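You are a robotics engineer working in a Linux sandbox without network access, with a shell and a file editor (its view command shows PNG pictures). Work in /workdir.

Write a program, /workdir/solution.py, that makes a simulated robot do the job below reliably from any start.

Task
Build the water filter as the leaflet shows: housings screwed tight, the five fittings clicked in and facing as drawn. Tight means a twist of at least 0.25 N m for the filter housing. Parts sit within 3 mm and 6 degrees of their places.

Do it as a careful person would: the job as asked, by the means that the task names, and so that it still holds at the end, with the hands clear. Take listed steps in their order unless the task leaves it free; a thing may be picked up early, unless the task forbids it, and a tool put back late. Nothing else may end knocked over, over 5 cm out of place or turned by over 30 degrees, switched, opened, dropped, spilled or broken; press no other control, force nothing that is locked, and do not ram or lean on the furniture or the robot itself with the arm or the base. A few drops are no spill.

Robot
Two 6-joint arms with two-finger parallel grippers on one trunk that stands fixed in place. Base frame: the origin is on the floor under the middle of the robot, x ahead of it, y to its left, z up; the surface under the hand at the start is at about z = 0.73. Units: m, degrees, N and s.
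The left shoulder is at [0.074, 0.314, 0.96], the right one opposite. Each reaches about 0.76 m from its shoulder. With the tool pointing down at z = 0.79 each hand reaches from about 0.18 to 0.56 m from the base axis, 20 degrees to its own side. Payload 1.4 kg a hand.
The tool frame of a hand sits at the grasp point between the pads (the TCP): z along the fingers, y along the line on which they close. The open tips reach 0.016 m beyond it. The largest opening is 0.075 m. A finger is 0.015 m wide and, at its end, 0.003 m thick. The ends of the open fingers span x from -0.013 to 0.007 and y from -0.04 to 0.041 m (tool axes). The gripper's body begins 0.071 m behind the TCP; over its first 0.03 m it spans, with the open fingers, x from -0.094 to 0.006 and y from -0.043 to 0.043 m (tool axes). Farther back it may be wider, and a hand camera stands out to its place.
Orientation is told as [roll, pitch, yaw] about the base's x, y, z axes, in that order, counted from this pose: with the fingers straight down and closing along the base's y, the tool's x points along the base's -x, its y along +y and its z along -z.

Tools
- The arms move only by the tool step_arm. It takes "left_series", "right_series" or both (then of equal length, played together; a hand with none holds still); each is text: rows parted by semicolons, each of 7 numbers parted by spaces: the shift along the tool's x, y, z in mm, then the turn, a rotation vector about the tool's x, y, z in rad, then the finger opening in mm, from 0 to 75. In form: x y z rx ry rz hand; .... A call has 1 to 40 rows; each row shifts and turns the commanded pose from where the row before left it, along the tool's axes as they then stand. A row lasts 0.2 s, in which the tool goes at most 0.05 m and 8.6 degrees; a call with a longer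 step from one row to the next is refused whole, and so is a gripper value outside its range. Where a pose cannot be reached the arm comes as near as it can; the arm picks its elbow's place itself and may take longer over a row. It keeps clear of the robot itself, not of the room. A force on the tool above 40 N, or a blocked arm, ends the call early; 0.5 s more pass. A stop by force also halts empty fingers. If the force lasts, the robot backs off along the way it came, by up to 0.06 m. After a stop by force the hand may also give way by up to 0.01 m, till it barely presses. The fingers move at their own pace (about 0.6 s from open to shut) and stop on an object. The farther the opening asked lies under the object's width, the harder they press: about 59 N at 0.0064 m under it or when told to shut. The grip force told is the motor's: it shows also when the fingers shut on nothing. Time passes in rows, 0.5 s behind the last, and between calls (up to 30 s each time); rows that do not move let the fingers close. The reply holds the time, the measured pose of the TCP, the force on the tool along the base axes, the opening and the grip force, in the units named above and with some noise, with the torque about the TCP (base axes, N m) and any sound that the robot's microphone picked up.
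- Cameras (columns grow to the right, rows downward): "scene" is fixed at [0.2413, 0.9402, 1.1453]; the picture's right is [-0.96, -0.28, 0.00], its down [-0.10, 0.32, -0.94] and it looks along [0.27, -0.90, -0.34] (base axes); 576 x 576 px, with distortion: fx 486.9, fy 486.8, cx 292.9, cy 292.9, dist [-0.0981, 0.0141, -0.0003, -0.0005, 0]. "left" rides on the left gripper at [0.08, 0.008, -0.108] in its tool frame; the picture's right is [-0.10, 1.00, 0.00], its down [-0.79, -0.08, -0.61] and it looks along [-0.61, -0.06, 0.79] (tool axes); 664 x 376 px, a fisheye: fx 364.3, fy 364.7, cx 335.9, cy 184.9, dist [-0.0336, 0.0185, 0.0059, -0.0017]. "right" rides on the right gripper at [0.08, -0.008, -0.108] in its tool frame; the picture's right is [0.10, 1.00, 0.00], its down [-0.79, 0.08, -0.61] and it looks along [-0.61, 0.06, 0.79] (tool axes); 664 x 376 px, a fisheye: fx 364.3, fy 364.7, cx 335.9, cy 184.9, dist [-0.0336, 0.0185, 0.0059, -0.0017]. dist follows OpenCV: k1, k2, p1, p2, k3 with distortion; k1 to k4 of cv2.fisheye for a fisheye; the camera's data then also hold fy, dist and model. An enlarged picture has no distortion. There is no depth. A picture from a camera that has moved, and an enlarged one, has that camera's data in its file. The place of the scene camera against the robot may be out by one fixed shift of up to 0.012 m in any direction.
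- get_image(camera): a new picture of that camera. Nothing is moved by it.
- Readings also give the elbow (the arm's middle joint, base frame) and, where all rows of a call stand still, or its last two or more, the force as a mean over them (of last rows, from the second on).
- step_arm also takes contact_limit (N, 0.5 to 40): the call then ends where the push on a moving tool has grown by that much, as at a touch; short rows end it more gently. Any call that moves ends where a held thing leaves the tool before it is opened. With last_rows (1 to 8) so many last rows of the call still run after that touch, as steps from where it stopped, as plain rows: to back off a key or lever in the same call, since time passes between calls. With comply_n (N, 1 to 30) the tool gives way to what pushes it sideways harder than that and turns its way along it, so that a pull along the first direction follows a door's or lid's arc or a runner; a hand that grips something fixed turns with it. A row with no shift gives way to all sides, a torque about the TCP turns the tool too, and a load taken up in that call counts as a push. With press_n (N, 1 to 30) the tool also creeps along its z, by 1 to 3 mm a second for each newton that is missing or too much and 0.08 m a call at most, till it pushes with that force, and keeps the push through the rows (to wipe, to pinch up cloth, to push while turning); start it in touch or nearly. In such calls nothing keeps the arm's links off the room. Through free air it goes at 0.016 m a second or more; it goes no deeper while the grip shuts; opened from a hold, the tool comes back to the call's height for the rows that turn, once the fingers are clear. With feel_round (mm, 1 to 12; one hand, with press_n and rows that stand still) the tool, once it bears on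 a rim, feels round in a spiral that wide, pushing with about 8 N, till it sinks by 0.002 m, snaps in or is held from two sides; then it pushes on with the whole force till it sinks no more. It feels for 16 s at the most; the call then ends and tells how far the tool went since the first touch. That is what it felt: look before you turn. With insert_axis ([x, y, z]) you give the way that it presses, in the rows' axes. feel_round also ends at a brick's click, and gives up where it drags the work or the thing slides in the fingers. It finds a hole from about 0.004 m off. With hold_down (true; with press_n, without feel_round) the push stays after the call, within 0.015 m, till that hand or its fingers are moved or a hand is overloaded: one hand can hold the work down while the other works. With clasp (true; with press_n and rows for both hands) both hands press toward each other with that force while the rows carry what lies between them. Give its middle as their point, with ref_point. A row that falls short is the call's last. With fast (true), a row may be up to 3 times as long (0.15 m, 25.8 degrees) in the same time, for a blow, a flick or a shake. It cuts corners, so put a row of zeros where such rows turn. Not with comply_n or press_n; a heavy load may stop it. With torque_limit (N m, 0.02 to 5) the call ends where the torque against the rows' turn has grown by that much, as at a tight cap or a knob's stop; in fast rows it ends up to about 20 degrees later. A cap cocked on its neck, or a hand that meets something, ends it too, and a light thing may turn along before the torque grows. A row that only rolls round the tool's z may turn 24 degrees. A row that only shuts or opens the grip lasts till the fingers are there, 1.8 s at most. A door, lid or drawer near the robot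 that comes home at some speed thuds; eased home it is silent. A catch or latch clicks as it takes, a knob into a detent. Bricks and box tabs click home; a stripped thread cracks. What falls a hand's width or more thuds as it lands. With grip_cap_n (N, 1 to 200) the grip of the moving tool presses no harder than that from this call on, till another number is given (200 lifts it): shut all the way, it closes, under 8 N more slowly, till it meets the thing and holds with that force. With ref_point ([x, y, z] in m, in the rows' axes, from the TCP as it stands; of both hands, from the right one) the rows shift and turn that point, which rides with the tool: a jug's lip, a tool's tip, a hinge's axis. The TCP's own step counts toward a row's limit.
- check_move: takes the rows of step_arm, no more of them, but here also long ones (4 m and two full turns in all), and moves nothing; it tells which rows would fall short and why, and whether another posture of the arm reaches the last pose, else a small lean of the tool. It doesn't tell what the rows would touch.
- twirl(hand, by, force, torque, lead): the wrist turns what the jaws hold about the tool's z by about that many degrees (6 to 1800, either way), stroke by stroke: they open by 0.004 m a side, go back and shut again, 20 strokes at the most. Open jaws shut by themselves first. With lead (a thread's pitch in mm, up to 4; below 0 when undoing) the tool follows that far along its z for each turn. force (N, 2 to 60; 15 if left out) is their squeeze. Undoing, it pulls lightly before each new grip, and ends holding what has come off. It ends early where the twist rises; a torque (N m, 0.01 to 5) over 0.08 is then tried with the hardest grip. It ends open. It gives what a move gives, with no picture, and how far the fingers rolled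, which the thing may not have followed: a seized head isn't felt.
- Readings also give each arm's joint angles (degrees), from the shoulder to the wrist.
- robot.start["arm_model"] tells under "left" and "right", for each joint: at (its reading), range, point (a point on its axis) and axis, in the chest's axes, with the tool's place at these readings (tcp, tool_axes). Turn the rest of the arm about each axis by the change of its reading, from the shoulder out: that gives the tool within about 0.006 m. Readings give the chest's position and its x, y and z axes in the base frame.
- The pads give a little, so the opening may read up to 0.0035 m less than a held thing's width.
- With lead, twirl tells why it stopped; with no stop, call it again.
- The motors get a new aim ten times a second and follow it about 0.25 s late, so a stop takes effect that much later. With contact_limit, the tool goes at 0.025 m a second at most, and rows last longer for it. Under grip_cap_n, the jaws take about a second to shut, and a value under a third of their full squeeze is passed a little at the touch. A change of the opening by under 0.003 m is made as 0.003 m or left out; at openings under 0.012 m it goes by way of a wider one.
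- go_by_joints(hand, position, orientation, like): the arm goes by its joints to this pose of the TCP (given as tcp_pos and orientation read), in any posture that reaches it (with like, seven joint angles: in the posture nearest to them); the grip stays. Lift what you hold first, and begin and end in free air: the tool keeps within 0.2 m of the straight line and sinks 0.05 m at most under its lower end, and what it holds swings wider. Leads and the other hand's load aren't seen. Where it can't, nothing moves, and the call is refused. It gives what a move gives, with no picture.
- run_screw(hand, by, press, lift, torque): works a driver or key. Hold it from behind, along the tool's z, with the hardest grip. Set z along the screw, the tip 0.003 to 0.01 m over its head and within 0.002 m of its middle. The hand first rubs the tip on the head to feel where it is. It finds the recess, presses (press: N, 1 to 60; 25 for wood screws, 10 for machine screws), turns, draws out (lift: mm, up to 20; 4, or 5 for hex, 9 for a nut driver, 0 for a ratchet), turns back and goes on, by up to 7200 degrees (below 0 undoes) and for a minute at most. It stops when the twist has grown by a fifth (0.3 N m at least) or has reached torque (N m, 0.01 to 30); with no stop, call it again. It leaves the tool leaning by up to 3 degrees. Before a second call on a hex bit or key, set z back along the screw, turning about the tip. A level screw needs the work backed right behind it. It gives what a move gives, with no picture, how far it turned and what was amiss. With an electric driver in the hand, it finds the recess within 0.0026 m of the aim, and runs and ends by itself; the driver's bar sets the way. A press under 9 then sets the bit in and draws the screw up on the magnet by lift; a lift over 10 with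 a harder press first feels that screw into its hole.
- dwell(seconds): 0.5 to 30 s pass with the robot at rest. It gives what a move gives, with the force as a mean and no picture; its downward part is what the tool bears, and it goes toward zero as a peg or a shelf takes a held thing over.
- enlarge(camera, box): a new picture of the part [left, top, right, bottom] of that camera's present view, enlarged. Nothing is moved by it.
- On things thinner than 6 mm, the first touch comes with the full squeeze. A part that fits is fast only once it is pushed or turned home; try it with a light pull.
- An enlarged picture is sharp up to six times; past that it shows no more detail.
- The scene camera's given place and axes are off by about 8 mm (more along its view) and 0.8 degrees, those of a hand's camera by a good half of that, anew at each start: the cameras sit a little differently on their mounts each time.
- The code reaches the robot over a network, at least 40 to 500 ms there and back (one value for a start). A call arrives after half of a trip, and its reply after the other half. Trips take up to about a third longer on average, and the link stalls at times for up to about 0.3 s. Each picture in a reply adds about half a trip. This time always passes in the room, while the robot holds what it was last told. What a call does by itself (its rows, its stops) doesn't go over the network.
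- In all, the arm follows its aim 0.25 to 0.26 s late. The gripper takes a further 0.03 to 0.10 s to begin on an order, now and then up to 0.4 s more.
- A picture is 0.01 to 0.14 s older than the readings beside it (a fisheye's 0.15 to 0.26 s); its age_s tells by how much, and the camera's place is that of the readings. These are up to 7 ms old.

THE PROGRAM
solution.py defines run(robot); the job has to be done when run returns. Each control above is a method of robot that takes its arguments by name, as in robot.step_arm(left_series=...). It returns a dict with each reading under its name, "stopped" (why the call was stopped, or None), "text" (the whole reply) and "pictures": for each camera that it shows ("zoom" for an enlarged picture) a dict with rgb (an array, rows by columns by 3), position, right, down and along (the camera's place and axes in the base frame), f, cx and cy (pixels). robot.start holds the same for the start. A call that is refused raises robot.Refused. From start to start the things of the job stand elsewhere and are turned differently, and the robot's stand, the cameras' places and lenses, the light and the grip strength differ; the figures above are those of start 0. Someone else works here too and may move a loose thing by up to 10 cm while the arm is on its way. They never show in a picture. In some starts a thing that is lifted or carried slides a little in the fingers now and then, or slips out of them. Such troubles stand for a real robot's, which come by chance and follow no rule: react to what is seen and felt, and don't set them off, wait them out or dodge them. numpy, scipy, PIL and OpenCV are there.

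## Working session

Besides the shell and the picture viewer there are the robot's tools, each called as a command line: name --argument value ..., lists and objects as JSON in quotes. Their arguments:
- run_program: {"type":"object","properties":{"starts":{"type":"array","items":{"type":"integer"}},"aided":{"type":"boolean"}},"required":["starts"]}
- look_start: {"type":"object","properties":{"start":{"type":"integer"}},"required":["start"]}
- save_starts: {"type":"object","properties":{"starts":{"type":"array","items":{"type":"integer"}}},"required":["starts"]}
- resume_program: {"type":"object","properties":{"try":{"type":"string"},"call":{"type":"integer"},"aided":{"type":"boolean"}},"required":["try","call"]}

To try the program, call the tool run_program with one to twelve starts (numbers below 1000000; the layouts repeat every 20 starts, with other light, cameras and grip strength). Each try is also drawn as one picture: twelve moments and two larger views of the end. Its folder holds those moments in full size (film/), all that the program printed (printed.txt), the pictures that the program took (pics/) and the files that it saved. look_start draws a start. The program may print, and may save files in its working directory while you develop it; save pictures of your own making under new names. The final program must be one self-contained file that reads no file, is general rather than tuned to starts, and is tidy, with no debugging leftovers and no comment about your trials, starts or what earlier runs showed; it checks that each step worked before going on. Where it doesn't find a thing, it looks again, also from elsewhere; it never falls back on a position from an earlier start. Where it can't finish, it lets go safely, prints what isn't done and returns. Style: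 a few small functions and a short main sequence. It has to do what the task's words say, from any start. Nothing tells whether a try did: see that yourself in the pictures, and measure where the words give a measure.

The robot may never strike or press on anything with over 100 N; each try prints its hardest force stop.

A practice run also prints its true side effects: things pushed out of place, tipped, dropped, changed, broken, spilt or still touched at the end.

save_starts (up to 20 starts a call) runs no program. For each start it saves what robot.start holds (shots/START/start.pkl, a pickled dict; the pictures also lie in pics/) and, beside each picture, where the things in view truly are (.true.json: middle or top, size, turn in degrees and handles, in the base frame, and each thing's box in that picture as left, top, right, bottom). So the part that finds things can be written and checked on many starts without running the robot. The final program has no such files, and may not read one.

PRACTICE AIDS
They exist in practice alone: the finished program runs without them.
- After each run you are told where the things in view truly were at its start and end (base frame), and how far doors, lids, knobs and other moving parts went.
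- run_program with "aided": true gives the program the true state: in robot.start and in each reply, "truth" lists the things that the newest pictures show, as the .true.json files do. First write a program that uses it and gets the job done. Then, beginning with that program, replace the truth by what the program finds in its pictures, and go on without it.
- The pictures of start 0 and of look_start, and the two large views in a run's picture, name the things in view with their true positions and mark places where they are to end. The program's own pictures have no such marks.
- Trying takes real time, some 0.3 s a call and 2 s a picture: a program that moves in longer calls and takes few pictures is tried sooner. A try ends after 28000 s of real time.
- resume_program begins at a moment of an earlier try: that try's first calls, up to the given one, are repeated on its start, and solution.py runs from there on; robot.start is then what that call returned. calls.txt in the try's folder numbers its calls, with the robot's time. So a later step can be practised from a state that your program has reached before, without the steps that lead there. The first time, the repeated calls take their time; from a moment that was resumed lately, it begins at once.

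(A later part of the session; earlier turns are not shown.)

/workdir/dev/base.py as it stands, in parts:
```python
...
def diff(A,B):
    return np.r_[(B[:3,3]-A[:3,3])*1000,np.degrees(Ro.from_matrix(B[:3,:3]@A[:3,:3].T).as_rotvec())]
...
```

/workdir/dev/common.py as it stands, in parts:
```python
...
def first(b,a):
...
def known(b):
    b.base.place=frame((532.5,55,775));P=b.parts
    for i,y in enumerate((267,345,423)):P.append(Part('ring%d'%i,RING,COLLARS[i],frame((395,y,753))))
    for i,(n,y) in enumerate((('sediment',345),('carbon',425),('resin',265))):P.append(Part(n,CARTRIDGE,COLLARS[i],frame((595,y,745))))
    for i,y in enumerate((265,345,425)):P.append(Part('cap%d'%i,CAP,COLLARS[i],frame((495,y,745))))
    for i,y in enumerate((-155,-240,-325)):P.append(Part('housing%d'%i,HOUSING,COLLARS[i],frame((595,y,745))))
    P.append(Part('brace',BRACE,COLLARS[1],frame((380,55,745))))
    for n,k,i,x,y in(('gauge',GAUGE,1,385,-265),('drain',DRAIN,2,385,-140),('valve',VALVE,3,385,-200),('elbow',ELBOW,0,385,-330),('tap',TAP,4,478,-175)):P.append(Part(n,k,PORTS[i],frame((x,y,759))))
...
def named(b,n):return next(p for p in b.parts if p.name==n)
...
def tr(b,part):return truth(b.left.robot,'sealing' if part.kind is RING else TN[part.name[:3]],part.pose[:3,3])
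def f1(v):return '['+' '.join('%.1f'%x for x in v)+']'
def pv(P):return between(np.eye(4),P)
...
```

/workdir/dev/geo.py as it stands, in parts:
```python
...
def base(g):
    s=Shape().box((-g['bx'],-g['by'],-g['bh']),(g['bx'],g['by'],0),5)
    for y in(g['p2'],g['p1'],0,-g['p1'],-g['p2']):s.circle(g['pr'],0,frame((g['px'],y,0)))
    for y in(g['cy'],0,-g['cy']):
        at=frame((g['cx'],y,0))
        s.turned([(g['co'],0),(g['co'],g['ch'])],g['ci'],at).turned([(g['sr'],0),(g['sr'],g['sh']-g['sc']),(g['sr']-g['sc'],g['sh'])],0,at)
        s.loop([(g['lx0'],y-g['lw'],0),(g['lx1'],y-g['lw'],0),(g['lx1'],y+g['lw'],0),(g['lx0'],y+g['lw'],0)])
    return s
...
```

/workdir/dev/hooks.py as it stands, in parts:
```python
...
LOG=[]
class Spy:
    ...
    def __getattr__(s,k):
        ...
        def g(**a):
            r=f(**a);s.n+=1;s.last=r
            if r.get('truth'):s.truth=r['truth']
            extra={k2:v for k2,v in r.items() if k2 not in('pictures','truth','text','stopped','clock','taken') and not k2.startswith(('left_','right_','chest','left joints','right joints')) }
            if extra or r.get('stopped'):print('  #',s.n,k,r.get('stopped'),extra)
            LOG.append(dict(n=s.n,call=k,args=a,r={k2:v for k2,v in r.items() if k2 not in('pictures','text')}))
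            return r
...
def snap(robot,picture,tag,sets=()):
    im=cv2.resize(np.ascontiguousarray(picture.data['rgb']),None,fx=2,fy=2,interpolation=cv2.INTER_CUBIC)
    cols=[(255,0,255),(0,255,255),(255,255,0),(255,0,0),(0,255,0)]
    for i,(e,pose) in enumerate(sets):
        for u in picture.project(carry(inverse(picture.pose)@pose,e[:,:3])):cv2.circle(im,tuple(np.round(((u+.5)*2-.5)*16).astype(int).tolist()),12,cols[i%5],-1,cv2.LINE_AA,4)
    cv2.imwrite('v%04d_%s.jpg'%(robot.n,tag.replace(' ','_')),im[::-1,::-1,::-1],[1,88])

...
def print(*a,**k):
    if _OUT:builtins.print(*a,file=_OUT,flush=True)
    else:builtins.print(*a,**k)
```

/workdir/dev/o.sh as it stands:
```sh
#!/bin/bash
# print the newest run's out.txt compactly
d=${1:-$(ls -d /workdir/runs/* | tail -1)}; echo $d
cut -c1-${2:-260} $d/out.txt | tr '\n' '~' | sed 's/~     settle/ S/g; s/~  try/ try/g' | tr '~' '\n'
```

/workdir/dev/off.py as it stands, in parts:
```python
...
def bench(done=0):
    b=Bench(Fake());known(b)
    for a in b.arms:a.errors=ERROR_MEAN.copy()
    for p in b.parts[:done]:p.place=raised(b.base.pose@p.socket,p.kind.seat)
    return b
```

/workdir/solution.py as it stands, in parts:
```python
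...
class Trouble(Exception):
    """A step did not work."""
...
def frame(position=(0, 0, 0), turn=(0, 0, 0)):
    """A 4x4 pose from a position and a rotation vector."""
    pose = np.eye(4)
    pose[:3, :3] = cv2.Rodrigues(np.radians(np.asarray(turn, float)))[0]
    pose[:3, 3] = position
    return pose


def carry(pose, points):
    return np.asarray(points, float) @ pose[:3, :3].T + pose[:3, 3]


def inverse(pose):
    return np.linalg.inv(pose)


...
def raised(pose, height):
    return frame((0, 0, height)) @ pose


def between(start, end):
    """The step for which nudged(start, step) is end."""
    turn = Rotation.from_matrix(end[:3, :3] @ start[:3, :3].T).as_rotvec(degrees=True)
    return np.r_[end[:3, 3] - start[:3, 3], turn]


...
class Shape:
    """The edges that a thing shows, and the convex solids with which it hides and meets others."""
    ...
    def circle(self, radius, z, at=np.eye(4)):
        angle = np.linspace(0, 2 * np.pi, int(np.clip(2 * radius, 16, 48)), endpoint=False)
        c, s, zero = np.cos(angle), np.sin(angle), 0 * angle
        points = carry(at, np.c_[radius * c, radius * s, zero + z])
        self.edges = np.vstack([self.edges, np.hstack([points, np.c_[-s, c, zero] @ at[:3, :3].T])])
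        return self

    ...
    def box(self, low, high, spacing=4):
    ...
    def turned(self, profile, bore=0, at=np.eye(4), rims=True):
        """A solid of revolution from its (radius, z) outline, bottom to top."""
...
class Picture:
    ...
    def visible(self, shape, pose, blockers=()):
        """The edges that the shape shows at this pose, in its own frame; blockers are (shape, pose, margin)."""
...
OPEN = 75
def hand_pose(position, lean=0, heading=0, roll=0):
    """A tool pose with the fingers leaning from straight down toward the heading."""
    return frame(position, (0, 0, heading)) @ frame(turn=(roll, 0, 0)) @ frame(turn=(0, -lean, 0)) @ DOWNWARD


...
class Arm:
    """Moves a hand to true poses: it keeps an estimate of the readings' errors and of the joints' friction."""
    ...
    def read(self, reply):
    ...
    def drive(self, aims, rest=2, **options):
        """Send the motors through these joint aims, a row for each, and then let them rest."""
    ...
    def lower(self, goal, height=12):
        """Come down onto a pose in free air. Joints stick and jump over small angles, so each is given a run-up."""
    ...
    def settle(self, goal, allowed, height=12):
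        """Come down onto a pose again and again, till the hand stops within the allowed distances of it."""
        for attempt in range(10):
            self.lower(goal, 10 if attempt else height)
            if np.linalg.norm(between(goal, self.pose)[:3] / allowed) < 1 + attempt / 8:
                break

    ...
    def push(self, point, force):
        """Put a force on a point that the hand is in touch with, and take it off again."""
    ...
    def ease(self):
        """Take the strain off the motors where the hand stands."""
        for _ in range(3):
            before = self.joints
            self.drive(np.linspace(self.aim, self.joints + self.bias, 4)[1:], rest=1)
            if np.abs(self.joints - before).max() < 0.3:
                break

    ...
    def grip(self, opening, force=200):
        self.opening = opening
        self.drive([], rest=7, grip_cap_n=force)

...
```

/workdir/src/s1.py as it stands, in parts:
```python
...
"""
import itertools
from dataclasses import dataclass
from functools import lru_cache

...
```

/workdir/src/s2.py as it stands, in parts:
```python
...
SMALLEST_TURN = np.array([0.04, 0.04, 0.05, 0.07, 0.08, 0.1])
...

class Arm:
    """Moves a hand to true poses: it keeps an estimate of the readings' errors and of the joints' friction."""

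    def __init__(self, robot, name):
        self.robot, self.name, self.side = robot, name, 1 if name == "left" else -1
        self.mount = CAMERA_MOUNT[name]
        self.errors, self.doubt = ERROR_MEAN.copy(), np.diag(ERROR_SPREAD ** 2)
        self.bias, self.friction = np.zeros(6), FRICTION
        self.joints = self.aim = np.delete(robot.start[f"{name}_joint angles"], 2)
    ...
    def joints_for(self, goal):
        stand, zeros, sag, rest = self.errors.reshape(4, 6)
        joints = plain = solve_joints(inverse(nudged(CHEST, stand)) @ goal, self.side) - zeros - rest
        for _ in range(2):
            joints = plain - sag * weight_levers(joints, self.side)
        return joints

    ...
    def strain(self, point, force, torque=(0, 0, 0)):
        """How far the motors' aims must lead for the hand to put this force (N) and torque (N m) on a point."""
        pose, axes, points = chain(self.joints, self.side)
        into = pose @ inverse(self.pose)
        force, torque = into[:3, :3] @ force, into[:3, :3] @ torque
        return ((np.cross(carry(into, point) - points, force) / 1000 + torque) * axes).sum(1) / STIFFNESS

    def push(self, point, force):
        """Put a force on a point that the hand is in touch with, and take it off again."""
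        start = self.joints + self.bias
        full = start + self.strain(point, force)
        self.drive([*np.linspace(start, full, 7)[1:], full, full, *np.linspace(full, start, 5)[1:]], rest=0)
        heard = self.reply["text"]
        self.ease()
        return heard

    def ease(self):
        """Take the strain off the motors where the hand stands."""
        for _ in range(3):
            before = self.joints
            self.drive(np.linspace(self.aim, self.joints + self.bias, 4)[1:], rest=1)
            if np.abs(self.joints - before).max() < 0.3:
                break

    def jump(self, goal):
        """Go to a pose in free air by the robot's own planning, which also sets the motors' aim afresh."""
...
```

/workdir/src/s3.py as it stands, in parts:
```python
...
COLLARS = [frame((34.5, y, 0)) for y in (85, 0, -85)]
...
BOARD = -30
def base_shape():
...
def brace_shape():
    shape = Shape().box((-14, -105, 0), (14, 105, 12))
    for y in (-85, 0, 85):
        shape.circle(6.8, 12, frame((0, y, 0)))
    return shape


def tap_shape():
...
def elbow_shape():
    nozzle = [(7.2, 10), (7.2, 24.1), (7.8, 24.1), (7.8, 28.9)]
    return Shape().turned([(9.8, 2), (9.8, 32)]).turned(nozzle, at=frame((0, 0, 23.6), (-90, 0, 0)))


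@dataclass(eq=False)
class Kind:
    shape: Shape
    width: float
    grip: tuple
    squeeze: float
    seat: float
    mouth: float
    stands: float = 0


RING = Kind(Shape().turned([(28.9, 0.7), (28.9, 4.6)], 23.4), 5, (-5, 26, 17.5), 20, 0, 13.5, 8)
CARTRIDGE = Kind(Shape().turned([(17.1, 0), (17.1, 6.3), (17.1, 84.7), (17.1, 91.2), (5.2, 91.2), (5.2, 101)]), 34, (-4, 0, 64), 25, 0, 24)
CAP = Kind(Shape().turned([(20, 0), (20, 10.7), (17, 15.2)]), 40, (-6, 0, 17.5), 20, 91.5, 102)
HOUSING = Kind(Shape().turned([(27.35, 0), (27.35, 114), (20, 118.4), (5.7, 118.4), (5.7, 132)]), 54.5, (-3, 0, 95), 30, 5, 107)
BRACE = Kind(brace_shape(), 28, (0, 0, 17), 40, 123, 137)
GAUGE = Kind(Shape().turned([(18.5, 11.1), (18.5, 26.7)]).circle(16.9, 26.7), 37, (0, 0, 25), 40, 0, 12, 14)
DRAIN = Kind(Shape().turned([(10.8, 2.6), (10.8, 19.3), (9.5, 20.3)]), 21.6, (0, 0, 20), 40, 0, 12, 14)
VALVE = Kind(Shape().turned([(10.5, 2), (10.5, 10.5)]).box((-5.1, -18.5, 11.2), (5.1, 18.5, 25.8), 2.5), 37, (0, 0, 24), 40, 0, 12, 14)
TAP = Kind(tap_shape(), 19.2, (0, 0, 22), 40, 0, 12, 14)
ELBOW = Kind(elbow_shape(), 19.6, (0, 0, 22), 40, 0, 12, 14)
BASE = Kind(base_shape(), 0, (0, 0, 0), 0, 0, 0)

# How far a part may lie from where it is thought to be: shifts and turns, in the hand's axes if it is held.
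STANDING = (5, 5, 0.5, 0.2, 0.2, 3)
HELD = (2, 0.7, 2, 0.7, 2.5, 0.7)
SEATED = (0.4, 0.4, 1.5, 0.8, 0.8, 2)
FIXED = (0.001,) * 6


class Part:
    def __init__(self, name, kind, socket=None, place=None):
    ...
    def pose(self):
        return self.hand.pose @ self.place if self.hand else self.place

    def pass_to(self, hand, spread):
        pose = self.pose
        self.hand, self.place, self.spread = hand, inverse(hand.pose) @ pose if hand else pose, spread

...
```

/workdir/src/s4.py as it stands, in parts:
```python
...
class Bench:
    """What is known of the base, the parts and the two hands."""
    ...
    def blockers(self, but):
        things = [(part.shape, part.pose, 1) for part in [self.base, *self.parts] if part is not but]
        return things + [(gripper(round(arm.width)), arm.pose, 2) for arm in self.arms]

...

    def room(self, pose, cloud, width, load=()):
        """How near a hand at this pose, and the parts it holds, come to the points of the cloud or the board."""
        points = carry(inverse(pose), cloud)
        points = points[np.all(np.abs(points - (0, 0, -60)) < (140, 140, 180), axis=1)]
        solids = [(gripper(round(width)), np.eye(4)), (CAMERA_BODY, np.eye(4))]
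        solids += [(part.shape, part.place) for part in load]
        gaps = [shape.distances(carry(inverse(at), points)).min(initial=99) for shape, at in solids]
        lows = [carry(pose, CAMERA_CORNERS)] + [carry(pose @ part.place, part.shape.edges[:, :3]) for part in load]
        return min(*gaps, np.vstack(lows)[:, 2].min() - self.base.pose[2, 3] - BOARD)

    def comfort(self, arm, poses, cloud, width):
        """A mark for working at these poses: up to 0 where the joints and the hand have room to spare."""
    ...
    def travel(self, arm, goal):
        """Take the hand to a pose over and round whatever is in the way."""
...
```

```bash
cd /workdir; export OMP_NUM_THREADS=1; python3 - <<'E'
def sub(f,a,b):
    s=open(f).read();assert s.count(a)==1,(f,a,s.count(a));open(f,'w').write(s.replace(a,b))
f='src/s3.py';s=open(f).read();a=s.index('@dataclass');b=s.index('# How far a part')
s=s[:a]+'''@dataclass(eq=False)
class Kind:
    """Heights are those of a part's own origin, counted from the base's top."""
    shape: Shape
    grip: tuple = ()  # where the TCP goes, seen along the hand's heading
    width: float = 0
    squeeze: float = 0
    leans: tuple = ()
    mouth: float = 12  # where it meets its socket
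    seat: float = 0  # where it ends
    stands: float = -16  # where it waits
    headings: range = range(-90, 91, 10)
    faces: bool = True  # whether it has to face one way


RING = Kind(Shape().turned([(28.9, 0.7), (28.9, 4.6)], 23.4), (-5, 26, 17.5), 5, 20, (28, 32, 36), 13.5, 0, -22, faces=False)
CARTRIDGE = Kind(Shape().turned([(17.1, 0), (17.1, 6.3), (17.1, 84.7), (17.1, 91.2), (5.2, 91.2), (5.2, 101)]),
                 (-4, 0, 64), 34, 25, (28, 34, 40), 24, 0, BOARD, faces=False)
CAP = Kind(Shape().turned([(20, 0), (20, 10.7), (17, 15.2)]), (-6, 0, 17.5), 40, 20, (28, 34, 40), 102, 91.5, BOARD, faces=False)
HOUSING = Kind(Shape().turned([(27.35, 0), (27.35, 114), (20, 118.4), (5.7, 118.4), (5.7, 132)]),
               (-3, 0, 58), 54.5, 40, (45, 50, 55), 13.5, 5, BOARD, faces=False)
BRACE = Kind(brace_shape(), (0, 42, 17), 28, 60, (35, 40), 137, 123, BOARD, range(-90, 91, 180))
GAUGE = Kind(Shape().turned([(18.5, 11.1), (18.5, 26.7)]).circle(16.9, 26.7), (-4, 0, 26), 37, 40, (35, 40, 45, 50))
DRAIN = Kind(Shape().turned([(10.8, 2.6), (10.8, 19.3), (9.5, 20.3)]), (-8, 0, 20), 21.6, 40, (30, 35, 40, 45))
VALVE = Kind(Shape().turned([(10.5, 2), (10.5, 10.5)]).box((-5.1, -18.5, 11.2), (5.1, 18.5, 25.8), 2.5),
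             (-5, 0, 26), 37, 40, (30, 35, 40, 45), headings=range(0, 1))
TAP = Kind(tap_shape(), (-10, 0, 48), 10.2, 50, (45, 50, 55), headings=range(-30, 1, 10))
ELBOW = Kind(elbow_shape(), (-6, 0, 19), 19.6, 50, (40, 45, 50), headings=range(70, 111, 5))
BASE = Kind(base_shape())

'''+s[b:];open(f,'w').write(s)
f='src/s4.py'
sub(f,'''    def room(self''','''    def surroundings(self, arm, but, places):
        """The cloud for working at these places, without what the part there stands on."""
        cloud = self.cloud(but)
        for place in places:
            offset = cloud - place[:3, 3]
            cloud = cloud[(offset[:, 2] > 1) | (np.linalg.norm(offset, axis=1) > 60)]
        return cloud

    def room(self''')
sub(f,'def surroundings(self, arm, but','def surroundings(self, but')
open('src/s5.py','w').write('''

# ---------------------------------------------------------------- taking and leaving


def turned_by(pose, angle):
    return pose @ frame(turn=(0, 0, angle))


def yaw_of(pose):
    return np.degrees(np.arctan2(-pose[0, 1], pose[1, 1]))


def upright(pose):
    return frame(pose[:3, 3], (0, 0, yaw_of(pose)))


def backed(pose, distance):
    """The hand's pose a little above this one and drawn back along the fingers."""
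    return raised(pose, 10) @ frame((0, 0, -distance))


@dataclass
class Hold:
    """A way to take a part, and how far round from its socket's axes the part is then set down."""
    arm: Arm
    grasp: np.ndarray
    spin: float
    mark: float


def choose_hold(bench, part, goal, rise, arms, grip=None, leans=None, but=()):
    """The most comfortable way to take a part and to bring it down onto the goal from a height."""
    kind, start, holds = part.kind, upright(part.pose), []
    cloud, width = bench.surroundings([part, *but], [start, goal]), min(OPEN, kind.width + 16)
    for arm, lean in itertools.product(arms, leans or kind.leans):
        grasps = [frame(turn=(0, 0, heading)) @ hand_pose(grip or kind.grip, lean) for heading in kind.headings]
        takes = [bench.comfort(arm, [start @ grasp, backed(start @ grasp, 40)], cloud, width) for grasp in grasps]
        if max(takes) == -np.inf:
            continue
        sets = [bench.comfort(arm, [raised(goal, z) @ grasp for z in (0, rise / 2, rise)], cloud, width) for grasp in grasps]
        pairs = [(k, k) for k in range(len(grasps))] if kind.faces else [(np.argmax(takes), np.argmax(sets))]
        holds += [Hold(arm, grasps[i], kind.headings[k] - kind.headings[i], takes[i] + sets[k]) for i, k in pairs]
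    return max(holds, key=lambda hold: hold.mark, default=Hold(None, None, 0, -np.inf))


def take(bench, part, hold):
    arm, kind = hold.arm, part.kind
    arm.opening = min(OPEN, kind.width + (13 if kind is RING else 20))
    bench.travel(arm, backed(upright(part.pose) @ hold.grasp, 45))
    bench.observe([arm], [part])
    arm.settle(upright(part.pose) @ hold.grasp, (2.5, 2, 1 if kind is RING else 2), 10)
    arm.grip(0, kind.squeeze)
    arm.drive([], 3)
    part.pass_to(arm, (2, .7, 2, 3, 3, 3) if kind is RING else HELD)
    if kind is not RING:
        part.place[1, 3] = inverse(hold.grasp)[1, 3]
    arm.move(raised(arm.pose, 18), pace=4)
    arm.move(raised(arm.pose, 20), pace=8)
    bench.observe([arm], [part])


def leave(bench, part, pose):
    """Let go of a part that rests at about this pose, and draw the hand back."""
    arm = part.hand
    arm.ease()
    part.pass_to(None, SEATED)
    part.place = pose
    arm.grip(min(OPEN, part.kind.width + 14))
    arm.move(raised(arm.pose, 10), backed(arm.pose, 45), pace=8)
    bench.observe([arm], [part])


def carried_to(part, pose):
    """The hand's pose that brings the part it holds to this pose."""
    return pose @ inverse(part.place)


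SEARCH = [(0, 0), (0, 0), (1, 0), (-1, 0), (0, 1), (0, -1), (2, 0), (-2, 0), (1, 1), (-1, -1), (1, -1), (-1, 1)]


def enter(bench, part, mouth, marks=()):
    """Bring a held part down into its socket, which it meets at the pose mouth; where it is blocked, try again."""
    arm = part.hand
    for offset in SEARCH:
        arm.lower(carried_to(part, raised(mouth, 8)), 10)
        bench.observe([arm], [part, *marks])
        aside = frame(carry(frame(turn=(0, 0, yaw_of(arm.pose))), (*offset, 0)))
        arm.settle(aside @ carried_to(part, raised(mouth, 3)), (.8, .8, 2))
        arm.move(raised(arm.pose, -9), pace=2.5, free=False)
        if part.pose[2, 3] < mouth[2, 3] - 3:
            return
        arm.move(raised(arm.pose, 10), pace=4)
    raise Trouble(f"the {part.name} does not go in")
''')
E
cat > dev/mk.sh <<'E'
#!/bin/bash
cd /workdir; cat src/s[1-9].py dev/hooks.py dev/common.py dev/trace.py "$@" > solution.py; OMP_NUM_THREADS=1 python3 -c "import solution"
E
cat > dev/trace.py <<'E'
def _wrap():
    obs=Bench.observe
    def observe(b,arms,parts=(),**k):
        A=[a.pose for a in arms];Q=[p.place for p in parts];pics=obs(b,arms,parts,**k);tag=sys._getframe(1).f_code.co_name
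        print(' %d %s b%.2f'%(arms[0].robot.n,tag,b.base.share),*[f1(between(P,a.pose)[:3]) for P,a in zip(A,arms)],*['%s %.2f d%s at%s %s'%(p.name,p.share,f1(between(q,p.place)[:3]),f1(pv(p.pose)),tr(b,p)) for p,q in list(zip(parts,Q))[:1]],*['%.2f'%p.share for p in parts[1:]],'w%.1f'%arms[0].width)
        for a,pic in zip(arms,pics):snap(a.robot,pic,(parts[0].name if parts else '')+'_'+tag+'_'+a.name[0],[(pic.visible(p.shape,p.pose,b.blockers(p)),p.pose) for p in[b.base,*parts]])
        return pics
    Bench.observe=observe
    mv=Arm.move
    def move(a,*g,**k):
        mv(a,*g,**k)
        if k.get('free')==False:print('    ~',a.robot.n,sys._getframe(1).f_code.co_name,'off',f1(between(g[-1],a.pose)),'F',a.reply[a.name+'_ft_force'])
    Arm.move=move
    global choose_hold
    ch=choose_hold
    def choose_hold(b,part,*a,**k):
        h=ch(b,part,*a,**k)
        if h.arm:print('HOLD',part.name,h.arm.name,'lean %.0f head %.0f spin %.0f mark %.1f'%(np.degrees(np.arccos(-h.grasp[2,2])),yaw_of(h.grasp),h.spin,h.mark))
        return h
import sys
_wrap()
E
cat > dev/e15.py <<'E'
def run(robot):
    robot=Spy(robot)
    try:
        b=Bench(robot);known(b);l,a=b.arms
        first(b,a)
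        for g in(hand_pose((420,-40,900),10,20),hand_pose((450,0,850),45,25)):b.travel(a,g);b.observe([a])
        for n in('drain','gauge','valve','tap','elbow'):
            part=named(b,n);S=b.base.pose@part.socket
            fake=[Part('h',HOUSING,None,raised(b.base.pose@c,5)) for c in COLLARS];b.parts+=fake
            h=choose_hold(b,part,S,35,[a]);del b.parts[-3:]
            take(b,part,h)
            b.travel(a,carried_to(part,raised(S,35)));b.observe([a],[part])
            enter(b,part,raised(S,12))
            a.move(carried_to(part,raised(S,0)),pace=2.5,free=False);a.ease();b.observe([a],[part])
            for F in(6,10,15,20,25,30):
                t=a.push(S[:3,3],(0,0,-F));print('  push',F,f1(pv(inverse(S)@part.pose)),tr(b,part),[x for x in t.split('\n') if 'click' in x or 'sound' in x or 'heard' in x])
                if 'click' in t:break
            b.observe([a],[part]);a.push(S[:3,3],(0,0,5));print('  pull',f1(pv(inverse(S)@part.pose)),tr(b,part))
            leave(b,part,S)
    except Exception:print(traceback.format_exc())
    pickle.dump(LOG,open('log.pkl','wb'))
E
dev/mk.sh dev/e15.py
```

```text
(no output)
```

run_program --starts '[1]' --aided true

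```text
start 1: the program ran to its end; ended at 202 s after 91 calls; force stops 0; side effects: wf plug is still touched; picture: runs/029_start1/film.png
truly, at the start (base frame, m): sealing ring middle [0.395, 0.267, 0.755], turned -90.0 degrees; sediment cartridge middle [0.595, 0.345, 0.796], turned -90.0 degrees; centring cap middle [0.495, 0.265, 0.752], turned -90.0 degrees; sealing ring middle [0.395, 0.345, 0.755], turned -90.0 degrees; carbon cartridge middle [0.595, 0.425, 0.796], turned -90.0 degrees; centring cap middle [0.495, 0.345, 0.752], turned -90.0 degrees; sealing ring middle [0.395, 0.423, 0.755], turned -90.0 degrees; resin cartridge middle [0.595, 0.265, 0.796], turned -90.0 degrees; centring cap middle [0.495, 0.425, 0.752], turned -90.0 degrees; top brace middle [0.38, 0.055, 0.751], turned -90.0 degrees; filter housing middle [0.595, -0.155, 0.811], turned -90.0 degrees; filter housing middle [0.595, -0.24, 0.811], turned -90.0 degrees; filter housing middle [0.595, -0.325, 0.811], turned -90.0 degrees; inlet elbow middle [0.385, -0.32, 0.77], turned -90.0 degrees; pressure gauge middle [0.385, -0.265, 0.766], turned -90.0 degrees; drain stopper middle [0.385, -0.14, 0.763], turned -90.0 degrees
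truly, at the end (base frame, m): sealing ring middle [0.395, 0.267, 0.755], turned -90.0 degrees; sediment cartridge middle [0.595, 0.345, 0.796], turned -90.0 degrees; centring cap middle [0.495, 0.265, 0.752], turned -90.0 degrees; sealing ring middle [0.395, 0.345, 0.755], turned -90.0 degrees; carbon cartridge middle [0.595, 0.425, 0.796], turned -90.0 degrees; centring cap middle [0.495, 0.345, 0.752], turned -90.0 degrees; sealing ring middle [0.395, 0.423, 0.755], turned -90.0 degrees; resin cartridge middle [0.595, 0.265, 0.796], turned -90.0 degrees; centring cap middle [0.495, 0.425, 0.752], turned -90.0 degrees; top brace middle [0.38, 0.055, 0.751], turned -90.0 degrees; filter housing middle [0.595, -0.155, 0.811], turned -90.0 degrees; filter housing middle [0.595, -0.24, 0.811], turned -90.0 degrees; filter housing middle [0.595, -0.325, 0.811], turned -90.0 degrees; inlet elbow middle [0.385, -0.32, 0.77], turned -90.0 degrees; pressure gauge middle [0.385, -0.265, 0.766], turned -90.0 degrees; drain stopper middle [0.487, 0.055, 0.777], turned -91.0 degrees
```

```bash
cd /workdir; dev/o.sh "" 200
```

```text
/workdir/runs/029_start1
mount 1.00 [-2.3   1.02 -0.61 -0.1   0.02  0.1 ]
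first 0.82
 6 run b0.90 [-0.8 -0.3 -0.2] w74.9
 8 run b0.87 [0.8 0.5 1.1] w74.9
HOLD drain right lean 35 head 10 spin 0 mark -1.6
 10 take b0.76 [0.8 -0.3 1.1] drain 0.89 d[-0.5 0.1 0.1] at[384.5 -139.9 759.1 -0.0 -0.0 -0.0] T385,-140,763/-90.0/0 w42.0
 17 take b0.85 [0.1 -0.5 -0.1] drain 0.73 d[-0.3 -0.3 -1.3] at[383.4 -140.6 796.2 -0.0 -0.3 -0.1] T385,-140,799/-90.0/0 w20.6
 19 run b0.90 [1.0 -0.9 -0.6] drain 0.77 d[0.3 -0.1 -0.5] at[482.6 55.4 807.2 -0.6 0.5 0.2] T484,56,811/-90.0/0 w20.6
 21 enter b0.90 [-0.9 1.0 -0.4] drain 0.67 d[-0.5 -0.0 0.7] at[486.0 55.3 794.3 0.1 -0.1 0.2] T487,56,798/-90.0/0 w20.6
    
 26 enter off [1.3 -1.2 5.4 0.2 -0.2 -0.2] F [0.6, -0.6, 2.8]
 29 enter b0.88 [0.5 -0.5 -0.2] drain 0.73 d[0.1 -0.0 -0.3] at[484.8 53.2 795.1 -0.1 -0.4 -0.0] T486,54,799/-90.0/0 w20.6
    
 34 enter off [0.5 -0.0 4.9 0.1 -0.1 -0.0] F [-1.2, -0.3, 3.3]
 37 enter b0.89 [0.3 -0.3 -0.1] drain 0.67 d[0.2 -0.0 -0.1] at[487.1 54.7 796.1 0.1 0.2 -0.0] T489,55,800/-90.0/1 w20.6
    
 39 enter off [2.3 1.5 6.0 0.5 -0.5 0.0] F [-0.7, 0.3, 2.8]
 42 enter b0.88 [-0.4 0.5 -0.3] drain 0.70 d[-0.1 -0.0 0.1] at[487.2 56.5 796.3 0.1 0.1 0.0] T488,57,800/-90.0/1 w20.6
    
 44 enter off [1.5 -0.4 6.1 0.3 -0.2 -0.2] F [-0.3, 1.3, 4.8]
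 47 enter b0.87 [1.2 -1.0 0.1] drain 0.67 d[-0.2 0.1 0.4] at[486.8 54.5 792.9 0.0 0.1 -0.2] T488,55,797/-90.0/1 w20.6
    
 50 enter off [2.3 3.0 6.4 0.7 -0.8 -0.0] F [-2.0, -3.3, 3.3]
 53 enter b0.89 [-1.1 0.9 -0.0] drain 0.77 d[0.0 -0.2 -0.1] at[486.2 56.5 794.9 0.1 -0.0 0.2] T487,57,799/-90.0/1 w20.6
    
 59 enter off [1.9 2.6 5.5 0.5 -0.7 0.1] F [0.1, -0.4, 3.4]
 62 enter b0.88 [0.1 0.3 0.3] drain 0.80 d[0.4 0.1 -0.4] at[485.0 53.0 790.5 -0.2 0.5 0.0] T487,54,794/-90.0/1 w20.6
    
 71 enter off [3.6 2.7 9.2 0.7 -0.9 0.0] F [0.5, -0.4, 4.3]
 74 enter b0.88 [-1.1 1.1 -0.5] drain 0.70 d[-0.1 -0.0 0.0] at[487.3 54.2 793.3 -0.1 -0.5 0.1] T489,55,797/-90.0/0 w20.6
    
 77 enter off [-1.7 1.9 -0.6 -0.3 0.2 0.3] F [-0.5, -1.5, 1.4]
    
 78 run off [-1.8 0.8 -0.1 -0.5 0.3 0.5] F [-2.4, -0.8, 2.4]
 80 run b0.87 [1.2 -1.2 0.1] drain 0.77 d[0.1 0.1 -0.0] at[485.8 54.6 774.8 -0.5 0.8 0.4] T487,55,778/-90.0/1 w20.6
  push 6 [-1.3 -1.0 -0.4 -0.6 0.9 0.4] T487,55,778/-90.0/1 []
  push 10 [-0.7 -0.9 -0.2 -0.7 0.8 0.4] T487,55,778/-90.0/1 []
  push 15 [-1.6 0.0 -0.3 -0.9 0.7 0.5] T487,55,778/-90.0/1 []
  push 20 [-1.9 0.3 -0.0 -1.1 0.7 0.4] T487,55,778/-90.0/1 []
  # 89 step_arm None {'heard': 'snap'}
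  push 25 [-1.9 -0.0 -1.4 -1.2 0.9 -0.2] T487,55,777/-91.0/1 ['heard: snap']
  # 91 step_arm stopped in row 9 (right hand): the arm was blocked; the commanded pose is now the measured one {'stops so far': 1, 'stopped in row 9 (right hand)': 'the arm was blocked; the commanded 
Traceback (most recent call last):
  File "solution.py", line 984, in run
    t=a.push(S[:3,3],(0,0,-F));print('  push',F,f1(pv(inverse(S)@part.pose)),tr(b,part),[x for x in t.split('\n') if 'click' in x or 'sound' in x or 'heard' in x])
  File "solution.py", line 521, in push
    self.drive([*np.linspace(start, full, 7)[1:], full, full, *np.linspace(full, start, 5)[1:]], rest=0)
    









^^^^^^^^^^^^^^^^^^^^^^^^^^^^^^^^^^^^^^^^^^^^^^^^^^^^^^^^^^^^^^^^^^^^^^^^^^^^^^^^^^^^^^^^^^
  File "solution.py", line 470, in drive
    raise Trouble(f"the {self.name} arm was stopped: {reply['stopped']}")
<run_path>.Trouble: the right arm was stopped: stopped in row 9 (right hand): the arm was blocked; the commanded pose is now the measured one
```

```bash
cd /workdir; export OMP_NUM_THREADS=1
sed -i 's/heard = self.reply\["text"\]/heard = self.reply.get("heard", "")/' src/s2.py
cat > dev/o.sh <<'E'
#!/bin/bash
d=${1:-$(ls -d /workdir/runs/* | tail -1)}; echo $d
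grep -v '^[ ^~]*$' $d/out.txt | cut -c1-${2:-200} | sed 's/-0\.0\b/0/g; s/\b0\.0\b/0/g; s/\.0\//\//g'
E
cat > dev/e16.py <<'E'
def drag(a,P,Fz,mu,R,turns,n=32,dz=-1):
    th=np.linspace(0,2*np.pi*turns,n);r=R*np.sqrt(th/th[-1]);xy=np.c_[r*np.cos(th),r*np.sin(th),0*th+dz]
    v=np.gradient(xy,axis=0);v/=np.linalg.norm(v,axis=1)[:,None]
    last=a.joints;ways=np.zeros(6);aims=[]
    for k,(o,w) in enumerate(zip(xy,v)):
        j=a.joints_for(frame(o)@P);mv=np.abs(j-last)>SMALLEST_TURN/2;ways=np.where(mv,np.sign(j-last),ways);last=j
        aims.append(j+a.bias+.8*ways*a.friction+a.strain(P[:3,3]-(0,0,32),mu*Fz*w+(0,0,-Fz))*min(1,k/2))
    a.drive(aims,0)
def run(robot):
    robot=Spy(robot);rng=np.random.default_rng(int(abs(robot.start['left_tcp_pos'][0])*1e4))
    try:
        b=Bench(robot);known(b);l,a=b.arms
        first(b,a)
        for g in(hand_pose((420,-40,900),10,20),hand_pose((450,0,850),45,25)):b.travel(a,g);b.observe([a])
        part=named(b,'drain');S=b.base.pose@part.socket
        take(b,part,Hold(a,frame(turn=(0,0,10))@hand_pose(DRAIN.grip,35),0,0))
        at=lambda z,o=(0,0):carried_to(part,frame((o[0]-1.2,o[1],z))@S)
        b.travel(a,at(30));b.observe([a],[part]);a.lower(at(20),10);b.observe([a],[part])
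        for i in range(20):
            m='ABCDE'[i%5];ang=rng.uniform(0,6.28);o=rng.uniform(1,2.5)*np.array([np.cos(ang),np.sin(ang)])
            if i%5==0 and i:b.observe([a],[part])
            a.lower(at(14.5,o),8);o1=between(at(12),a.pose)[:2];P=at(12,o1);t0=a.reply['clock'];txt=''
            if m=='A':drag(a,P,2,0,3,3)
            if m=='B':drag(a,P,2,.5,3,3)
            if m=='C':drag(a,P,3.5,.4,3,3,dz=-2)
            if m=='D':drag(a,P,1,0,3.5,3,dz=-2)
            if m=='E':
                r=robot.step_arm(right_series=';'.join(['0 0 0 0 0 0 0']*2),press_n=8,feel_round=5,insert_axis=(-a.pose[2,:3]).tolist());a.read(dict(r,stopped='x'));txt=str(r['stopped'])[:150]
            print('TRIAL',m,f1(o1),'->',f1(between(at(12),a.pose)),tr(b,part),'%.0fs'%(a.reply['clock']-t0),txt)
            a.ease();a.move(raised(a.pose,22),pace=4)
            if m=='E':a.jump(at(30))
    except Exception:print(traceback.format_exc())
    pickle.dump(LOG,open('log.pkl','wb'))
E
dev/mk.sh dev/e16.py
```

```text
(no output)
```

run_program --starts '[1,4]' --aided true

```text
start 1: the program ran to its end; ended at 406 s after 125 calls; force stops 0; side effects: wf plug is still touched; picture: runs/030_start1/film.png
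truly, at the start (base frame, m): sealing ring middle [0.395, 0.267, 0.755], turned -90.0 degrees; sediment cartridge middle [0.595, 0.345, 0.796], turned -90.0 degrees; centring cap middle [0.495, 0.265, 0.752], turned -90.0 degrees; sealing ring middle [0.395, 0.345, 0.755], turned -90.0 degrees; carbon cartridge middle [0.595, 0.425, 0.796], turned -90.0 degrees; centring cap middle [0.495, 0.345, 0.752], turned -90.0 degrees; sealing ring middle [0.395, 0.423, 0.755], turned -90.0 degrees; resin cartridge middle [0.595, 0.265, 0.796], turned -90.0 degrees; centring cap middle [0.495, 0.425, 0.752], turned -90.0 degrees; top brace middle [0.38, 0.055, 0.751], turned -90.0 degrees; filter housing middle [0.595, -0.155, 0.811], turned -90.0 degrees; filter housing middle [0.595, -0.24, 0.811], turned -90.0 degrees; filter housing middle [0.595, -0.325, 0.811], turned -90.0 degrees; inlet elbow middle [0.385, -0.32, 0.77], turned -90.0 degrees; pressure gauge middle [0.385, -0.265, 0.766], turned -90.0 degrees; drain stopper middle [0.385, -0.14, 0.763], turned -90.0 degrees
truly, at the end (base frame, m): sealing ring middle [0.395, 0.267, 0.755], turned -90.0 degrees; sediment cartridge middle [0.595, 0.345, 0.796], turned -90.0 degrees; centring cap middle [0.495, 0.265, 0.752], turned -90.0 degrees; sealing ring middle [0.395, 0.345, 0.755], turned -90.0 degrees; carbon cartridge middle [0.595, 0.425, 0.796], turned -90.0 degrees; centring cap middle [0.495, 0.345, 0.752], turned -90.0 degrees; sealing ring middle [0.395, 0.423, 0.755], turned -90.0 degrees; resin cartridge middle [0.595, 0.265, 0.796], turned -90.0 degrees; centring cap middle [0.495, 0.425, 0.752], turned -90.0 degrees; top brace middle [0.38, 0.055, 0.751], turned -90.0 degrees; filter housing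 middle [0.595, -0.155, 0.811], turned -90.0 degrees; filter housing middle [0.595, -0.24, 0.811], turned -90.0 degrees; filter housing middle [0.595, -0.325, 0.811], turned -90.0 degrees; inlet elbow middle [0.385, -0.32, 0.77], turned -90.0 degrees; pressure gauge middle [0.385, -0.265, 0.766], turned -90.0 degrees; drain stopper middle [0.488, 0.055, 0.813], turned -91.0 degrees

start 4: the program ran to its end; ended at 370 s after 121 calls; force stops 0; side effects: wf plug is still touched; picture: runs/030_start4/film.png
truly, at the start (base frame, m): sealing ring middle [0.395, 0.267, 0.755], turned -90.0 degrees; sediment cartridge middle [0.595, 0.345, 0.796], turned -90.0 degrees; centring cap middle [0.495, 0.265, 0.752], turned -90.0 degrees; sealing ring middle [0.395, 0.345, 0.755], turned -90.0 degrees; carbon cartridge middle [0.595, 0.425, 0.796], turned -90.0 degrees; centring cap middle [0.495, 0.345, 0.752], turned -90.0 degrees; sealing ring middle [0.395, 0.423, 0.755], turned -90.0 degrees; resin cartridge middle [0.595, 0.265, 0.796], turned -90.0 degrees; centring cap middle [0.495, 0.425, 0.752], turned -90.0 degrees; top brace middle [0.38, 0.055, 0.751], turned -90.0 degrees; filter housing middle [0.595, -0.155, 0.811], turned -90.0 degrees; filter housing middle [0.595, -0.24, 0.811], turned -90.0 degrees; filter housing middle [0.595, -0.325, 0.811], turned -90.0 degrees; inlet elbow middle [0.385, -0.32, 0.77], turned -90.0 degrees; pressure gauge middle [0.385, -0.265, 0.766], turned -90.0 degrees; drain stopper middle [0.385, -0.14, 0.763], turned -90.0 degrees
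truly, at the end (base frame, m): sealing ring middle [0.395, 0.267, 0.755], turned -90.0 degrees; sediment cartridge middle [0.595, 0.345, 0.796], turned -90.0 degrees; centring cap middle [0.495, 0.265, 0.752], turned -90.0 degrees; sealing ring middle [0.395, 0.345, 0.755], turned -90.0 degrees; carbon cartridge middle [0.595, 0.425, 0.796], turned -90.0 degrees; centring cap middle [0.495, 0.345, 0.752], turned -90.0 degrees; sealing ring middle [0.395, 0.423, 0.755], turned -90.0 degrees; resin cartridge middle [0.595, 0.265, 0.796], turned -90.0 degrees; centring cap middle [0.495, 0.425, 0.752], turned -90.0 degrees; top brace middle [0.38, 0.055, 0.751], turned -90.0 degrees; filter housing middle [0.595, -0.155, 0.811], turned -90.0 degrees; filter housing middle [0.595, -0.24, 0.811], turned -90.0 degrees; filter housing middle [0.595, -0.325, 0.811], turned -90.0 degrees; inlet elbow middle [0.385, -0.32, 0.77], turned -90.0 degrees; pressure gauge middle [0.385, -0.265, 0.766], turned -90.0 degrees; drain stopper middle [0.486, 0.058, 0.811], turned -92.0 degrees
```

```bash
cd /workdir; for d in runs/030*; do dev/o.sh $d 260 | grep -v ' take \| run b\|^  #' | sort -s -k1,2; done; grep -m1 '^  #' runs/030_start1/out.txt
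```

```text
TRIAL A [-0.7 -2.1] -> [-1.3 0 0.3 0.1 0 0.4] T485,57,791/-90/0 7s 
TRIAL A [-0.7 1.7] -> [0.1 -0.5 -7.8 -0.7 0.9 -0.1] T487,55,783/-91/1 7s 
TRIAL A [-1.0 -2.3] -> [-2.0 -1.0 0.5 -0.4 0.1 0.3] T486,53,791/-90/1 8s 
TRIAL A [1.3 0] -> [1.1 -1.2 -6.3 -0.2 0.8 0.3] T487,55,784/-90/2 7s 
TRIAL B [1.0 1.0] -> [0.5 -0.6 -8.7 -0.3 0.7 -0.3] T487,56,782/-91/1 7s 
TRIAL B [2.6 -2.4] -> [-0.7 1.1 -6.0 0 0.9 0.4] T487,55,784/-90/1 7s 
TRIAL B [-2.2 -1.4] -> [-0.3 -0.1 -6.2 0.3 0.1 0] T487,55,785/-91/1 7s 
TRIAL B [-5.2 -2.7] -> [-1.9 -1.2 0.5 0.2 -0.2 -0.1] T485,54,791/-91/1 7s 
TRIAL C [0.4 -0.7] -> [0 -0.5 -12.1 0.1 0.7 -0.1] T487,55,778/-91/1 7s 
TRIAL C [1.3 3.0] -> [2.4 4.6 0.7 0.3 -0.2 0.2] T490,60,791/-90/1 7s 
TRIAL C [1.4 -2.9] -> [-0.4 -0.1 -11.5 0.1 0.9 0.3] T487,55,779/-90/1 7s 
TRIAL C [1.7 0.6] -> [0.5 0.2 -11.8 -0.4 0.9 0.1] T487,56,779/-91/2 7s 
TRIAL D [-0.7 -1.0] -> [-0.7 0.2 -4.3 -0.3 0.5 0.4] T487,55,786/-90/0 7s 
TRIAL D [0.3 -2.0] -> [-0.2 -1.1 -4.6 -0.3 0.6 0.3] T487,55,786/-90/0 7s 
TRIAL D [0.6 2.1] -> [1.2 -0.9 -6.3 -0.9 0.9 0.1] T488,55,784/-90/1 7s 
TRIAL D [1.3 -1.1] -> [1.1 -1.1 -5.1 -0.1 0.8 0.1] T487,55,785/-90/1 7s 
TRIAL E [-2.8 2.7] -> [1.4 10.9 -3.2 6.4 -9.6 -1.2] T494,66,791/-92/12 19s None
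TRIAL E [-2.2 -0.2] -> [0.9 5.4 -3.4 7.6 -10.4 -1.0] T494,61,792/-91/13 19s None
TRIAL E [2.3 2.3] -> [5.3 10.1 -2.6 4.0 -7.3 -0.9] T497,65,791/-92/8 19s None
TRIAL E [-0.9 1.3] -> [4.6 3.4 1.1 14.0 -14.2 -0.5] T495,63,795/-89/20 19s stopped in row 2 (right hand): the arm was blocked; the commanded pose is now the measured one
first 0.82
mount 0.96 [-2.51  1.01 -0.16 -0.08  0.06  0.07]
runs/030_start1
TRIAL A [-1.3 0] -> [-0.4 -1.0 -6.0 -0.3 0.5 0.1] T487,55,784/-90/0 7s 
TRIAL A [3.0 3.4] -> [4.5 2.3 1.1 -0.8 0.4 0] T490,59,791/-91/1 7s 
TRIAL A [-0.3 -1.3] -> [0 -0.2 -7.5 0 0.9 0.2] T487,55,783/-91/1 7s 
TRIAL A [-2.0 1.0] -> [-1.2 -1.1 -5.6 -0.7 0.7 -0.1] T488,55,783/-92/3 7s 
TRIAL B [-0.6 1.9] -> [1.5 5.1 0.6 0.5 0 0] T489,61,791/-90/1 7s 
TRIAL B [0.8 -0.7] -> [0.9 0 -5.3 0 1.0 0.1] T487,56,785/-91/1 7s 
TRIAL B [-0.7 -0.4] -> [0.3 -0.2 -7.6 0.2 0.5 -0.2] T487,55,783/-91/0 7s 
TRIAL B [2.6 -1.0] -> [7.8 0.1 2.4 0.4 -0.5 -0.1] T497,57,791/-92/2 7s 
TRIAL C [-0.1 -1.2] -> [0 -0.2 -11.2 -0.1 0.8 -0.1] T487,55,778/-91/1 7s 
TRIAL C [0.1 0.5] -> [0.7 0.1 -11.3 0 0.8 -0.3] T487,56,779/-91/1 7s 
TRIAL C [0 -2.4] -> [0.1 -0.9 -10.1 0.7 0.7 -0.1] T487,55,780/-91/1 7s 
TRIAL C [-2.5 2.8] -> [0.2 3.2 2.6 0.1 -0.1 -0.1] T490,59,791/-92/2 7s 
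TRIAL D [0 0.5] -> [-0.4 0 -5.4 -0.3 0.6 0.1] T487,55,785/-90/0 7s 
TRIAL D [0.2 -1.5] -> [2.0 -1.6 -4.8 -0.3 0.8 0.2] T487,55,785/-90/1 7s 
TRIAL D [0.1 -0.7] -> [0.8 -1.4 -6.0 0 0.7 0.3] T487,55,785/-91/0 7s 
TRIAL D [1.2 0] -> [2.5 3.3 2.2 0 -0.2 0.2] T493,59,791/-92/2 7s 
TRIAL E [-1.3 -1.2] -> [4.8 9.5 -2.5 6.3 -10.0 -1.8] T498,64,791/-93/10 19s None
TRIAL E [-0.4 -0.5] -> [11.5 9.5 1.3 13.9 -13.7 -0.8] T502,67,795/-90/18 20s stopped in row 2 (right hand): the arm was blocked; the commanded pose is now the measured one
TRIAL E [-2.0 0.2] -> [0.3 2.6 -0.5 -0.4 -3.2 -0.5] T488,57,790/-93/2 18s None
TRIAL E [1.3 0.5] -> [11.8 11.8 -2.2 9.1 -11.4 -1.5] T508,69,791/-93/11 20s None
first 0.87
mount 0.96 [-1.69  4.25  4.56 -0.12 -0.11  0.  ]
runs/030_start4
  # 40 step_arm None {'the right tool went since the first touch': [-0.0001, 0.0005, -0.0009]}
```

```bash
cd /workdir; export OMP_NUM_THREADS=1
cat > dev/sub.py <<'E'
def sub(f,a,b):
    f='/workdir/'+f;s=open(f).read();assert s.count(a)==1,(f,a,s.count(a));open(f,'w').write(s.replace(a,b))
def cut(f,a,b,new):
    f='/workdir/'+f;s=open(f).read();i=s.index(a);j=s.index(b,i+1) if b else len(s);open(f,'w').write(s[:i]+new+s[j:])
E
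python3 - <<'E'
exec(open('/workdir/dev/sub.py').read())
sub('src/s3.py','[(10.8, 2.6), (10.8, 19.3), (9.5, 20.3)]','[(10.92, 2.6), (10.92, 19.3), (9.6, 20.3)]')
sub('src/s2.py','class Arm:','class Stopped(Trouble):\n    """A move ended early."""\n\n\nclass Arm:')
sub('src/s2.py','raise Trouble(f"the {self.name} arm was stopped','raise Stopped(f"the {self.name} arm was stopped')
cut('src/s2.py','    def push(','    def ease(','''    def rub(self, pose, point, offsets, force):
        """Slide a point that the hand holds through these offsets from a pose, bearing down on it lightly."""
        last, aims = self.joints_for(frame(offsets[0]) @ pose), []
        for offset, step in zip(offsets[1:], np.diff(offsets, axis=0)):
            joints = self.joints_for(frame(offset) @ pose)
            drag = 0.4 * step / np.linalg.norm(step) - (0, 0, 1)
            lead = 0.8 * self.friction * np.clip((joints - last) / SMALLEST_TURN, -1, 1)
            aims.append(joints + self.bias + lead + self.strain(point, force * drag))
            last = joints
        self.drive(aims, rest=0)

    def push(self, point, force):
        """Put a force on a point that the hand is in touch with, and take it off again. Returns what was heard."""
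        start = self.joints + self.bias
        full = start + self.strain(point, force)
        with suppress(Stopped):
            self.drive([*np.linspace(start, full, 6)[1:], full, *np.linspace(full, start, 5)[1:]], rest=0)
        heard = self.reply.get("heard", "")
        self.ease()
        return heard

''')
sub('src/s1.py','import itertools\n','import itertools\nfrom contextlib import suppress\n')
cut('src/s5.py','SEARCH =',None,'''def spiral(radius=3, turns=3, count=34):
    share = np.linspace(0, 1, count)
    angle = 2 * np.pi * turns * share
    return radius * np.sqrt(share)[:, None] * np.c_[np.cos(angle), np.sin(angle), 0 * angle]


def enter(bench, part, mouth, marks=()):
    """Bring a held part down into its socket, which it meets at the pose mouth, by sliding it round on the rim."""
    arm = part.hand
    for _ in range(6):
        arm.lower(carried_to(part, raised(mouth, 8)), 10)
        bench.observe([arm], [part, *marks])
        arm.settle(carried_to(part, raised(mouth, 2.5)), (1.3, 1.3, 2), 8)
        for offsets in (spiral()[:8], spiral()[7:20], spiral()[19:]):
            arm.rub(carried_to(part, raised(mouth, -2)), mouth[:3, 3], offsets, 2.5)
            if part.pose[2, 3] < mouth[2, 3] - 3:
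                return arm.ease()
        arm.ease()
        arm.move(raised(arm.pose, 10), pace=4)
    raise Trouble(f"the {part.name} does not go in")
''')
sub('dev/trace.py','    global choose_hold','''    rb=Arm.rub
    def rub(a,P,*g):
        rb(a,P,*g);print('    rub',a.robot.n,f1(between(P,a.pose)))
    Arm.rub=rub
    global choose_hold''')
sub('dev/e15.py',"for n in('drain','gauge','valve','tap','elbow'):","for n in('gauge','valve','elbow','tap'):")
sub('dev/e15.py',"for F in(6,10,15,20,25,30):","for F in(16,20,23,26,29,33):")
sub('dev/e15.py',"""[x for x in t.split('\\n') if 'click' in x or 'sound' in x or 'heard' in x])
                if 'click' in t:break""","""t)
                if t:break""")
sub('dev/hooks.py',"print('  #',s.n,k,r.get('stopped'),extra)","print('  #',s.n,(r.get('stopped') or '')[:70],extra.get('heard',''))")
E
dev/mk.sh dev/e15.py
```

```text
(no output)
```

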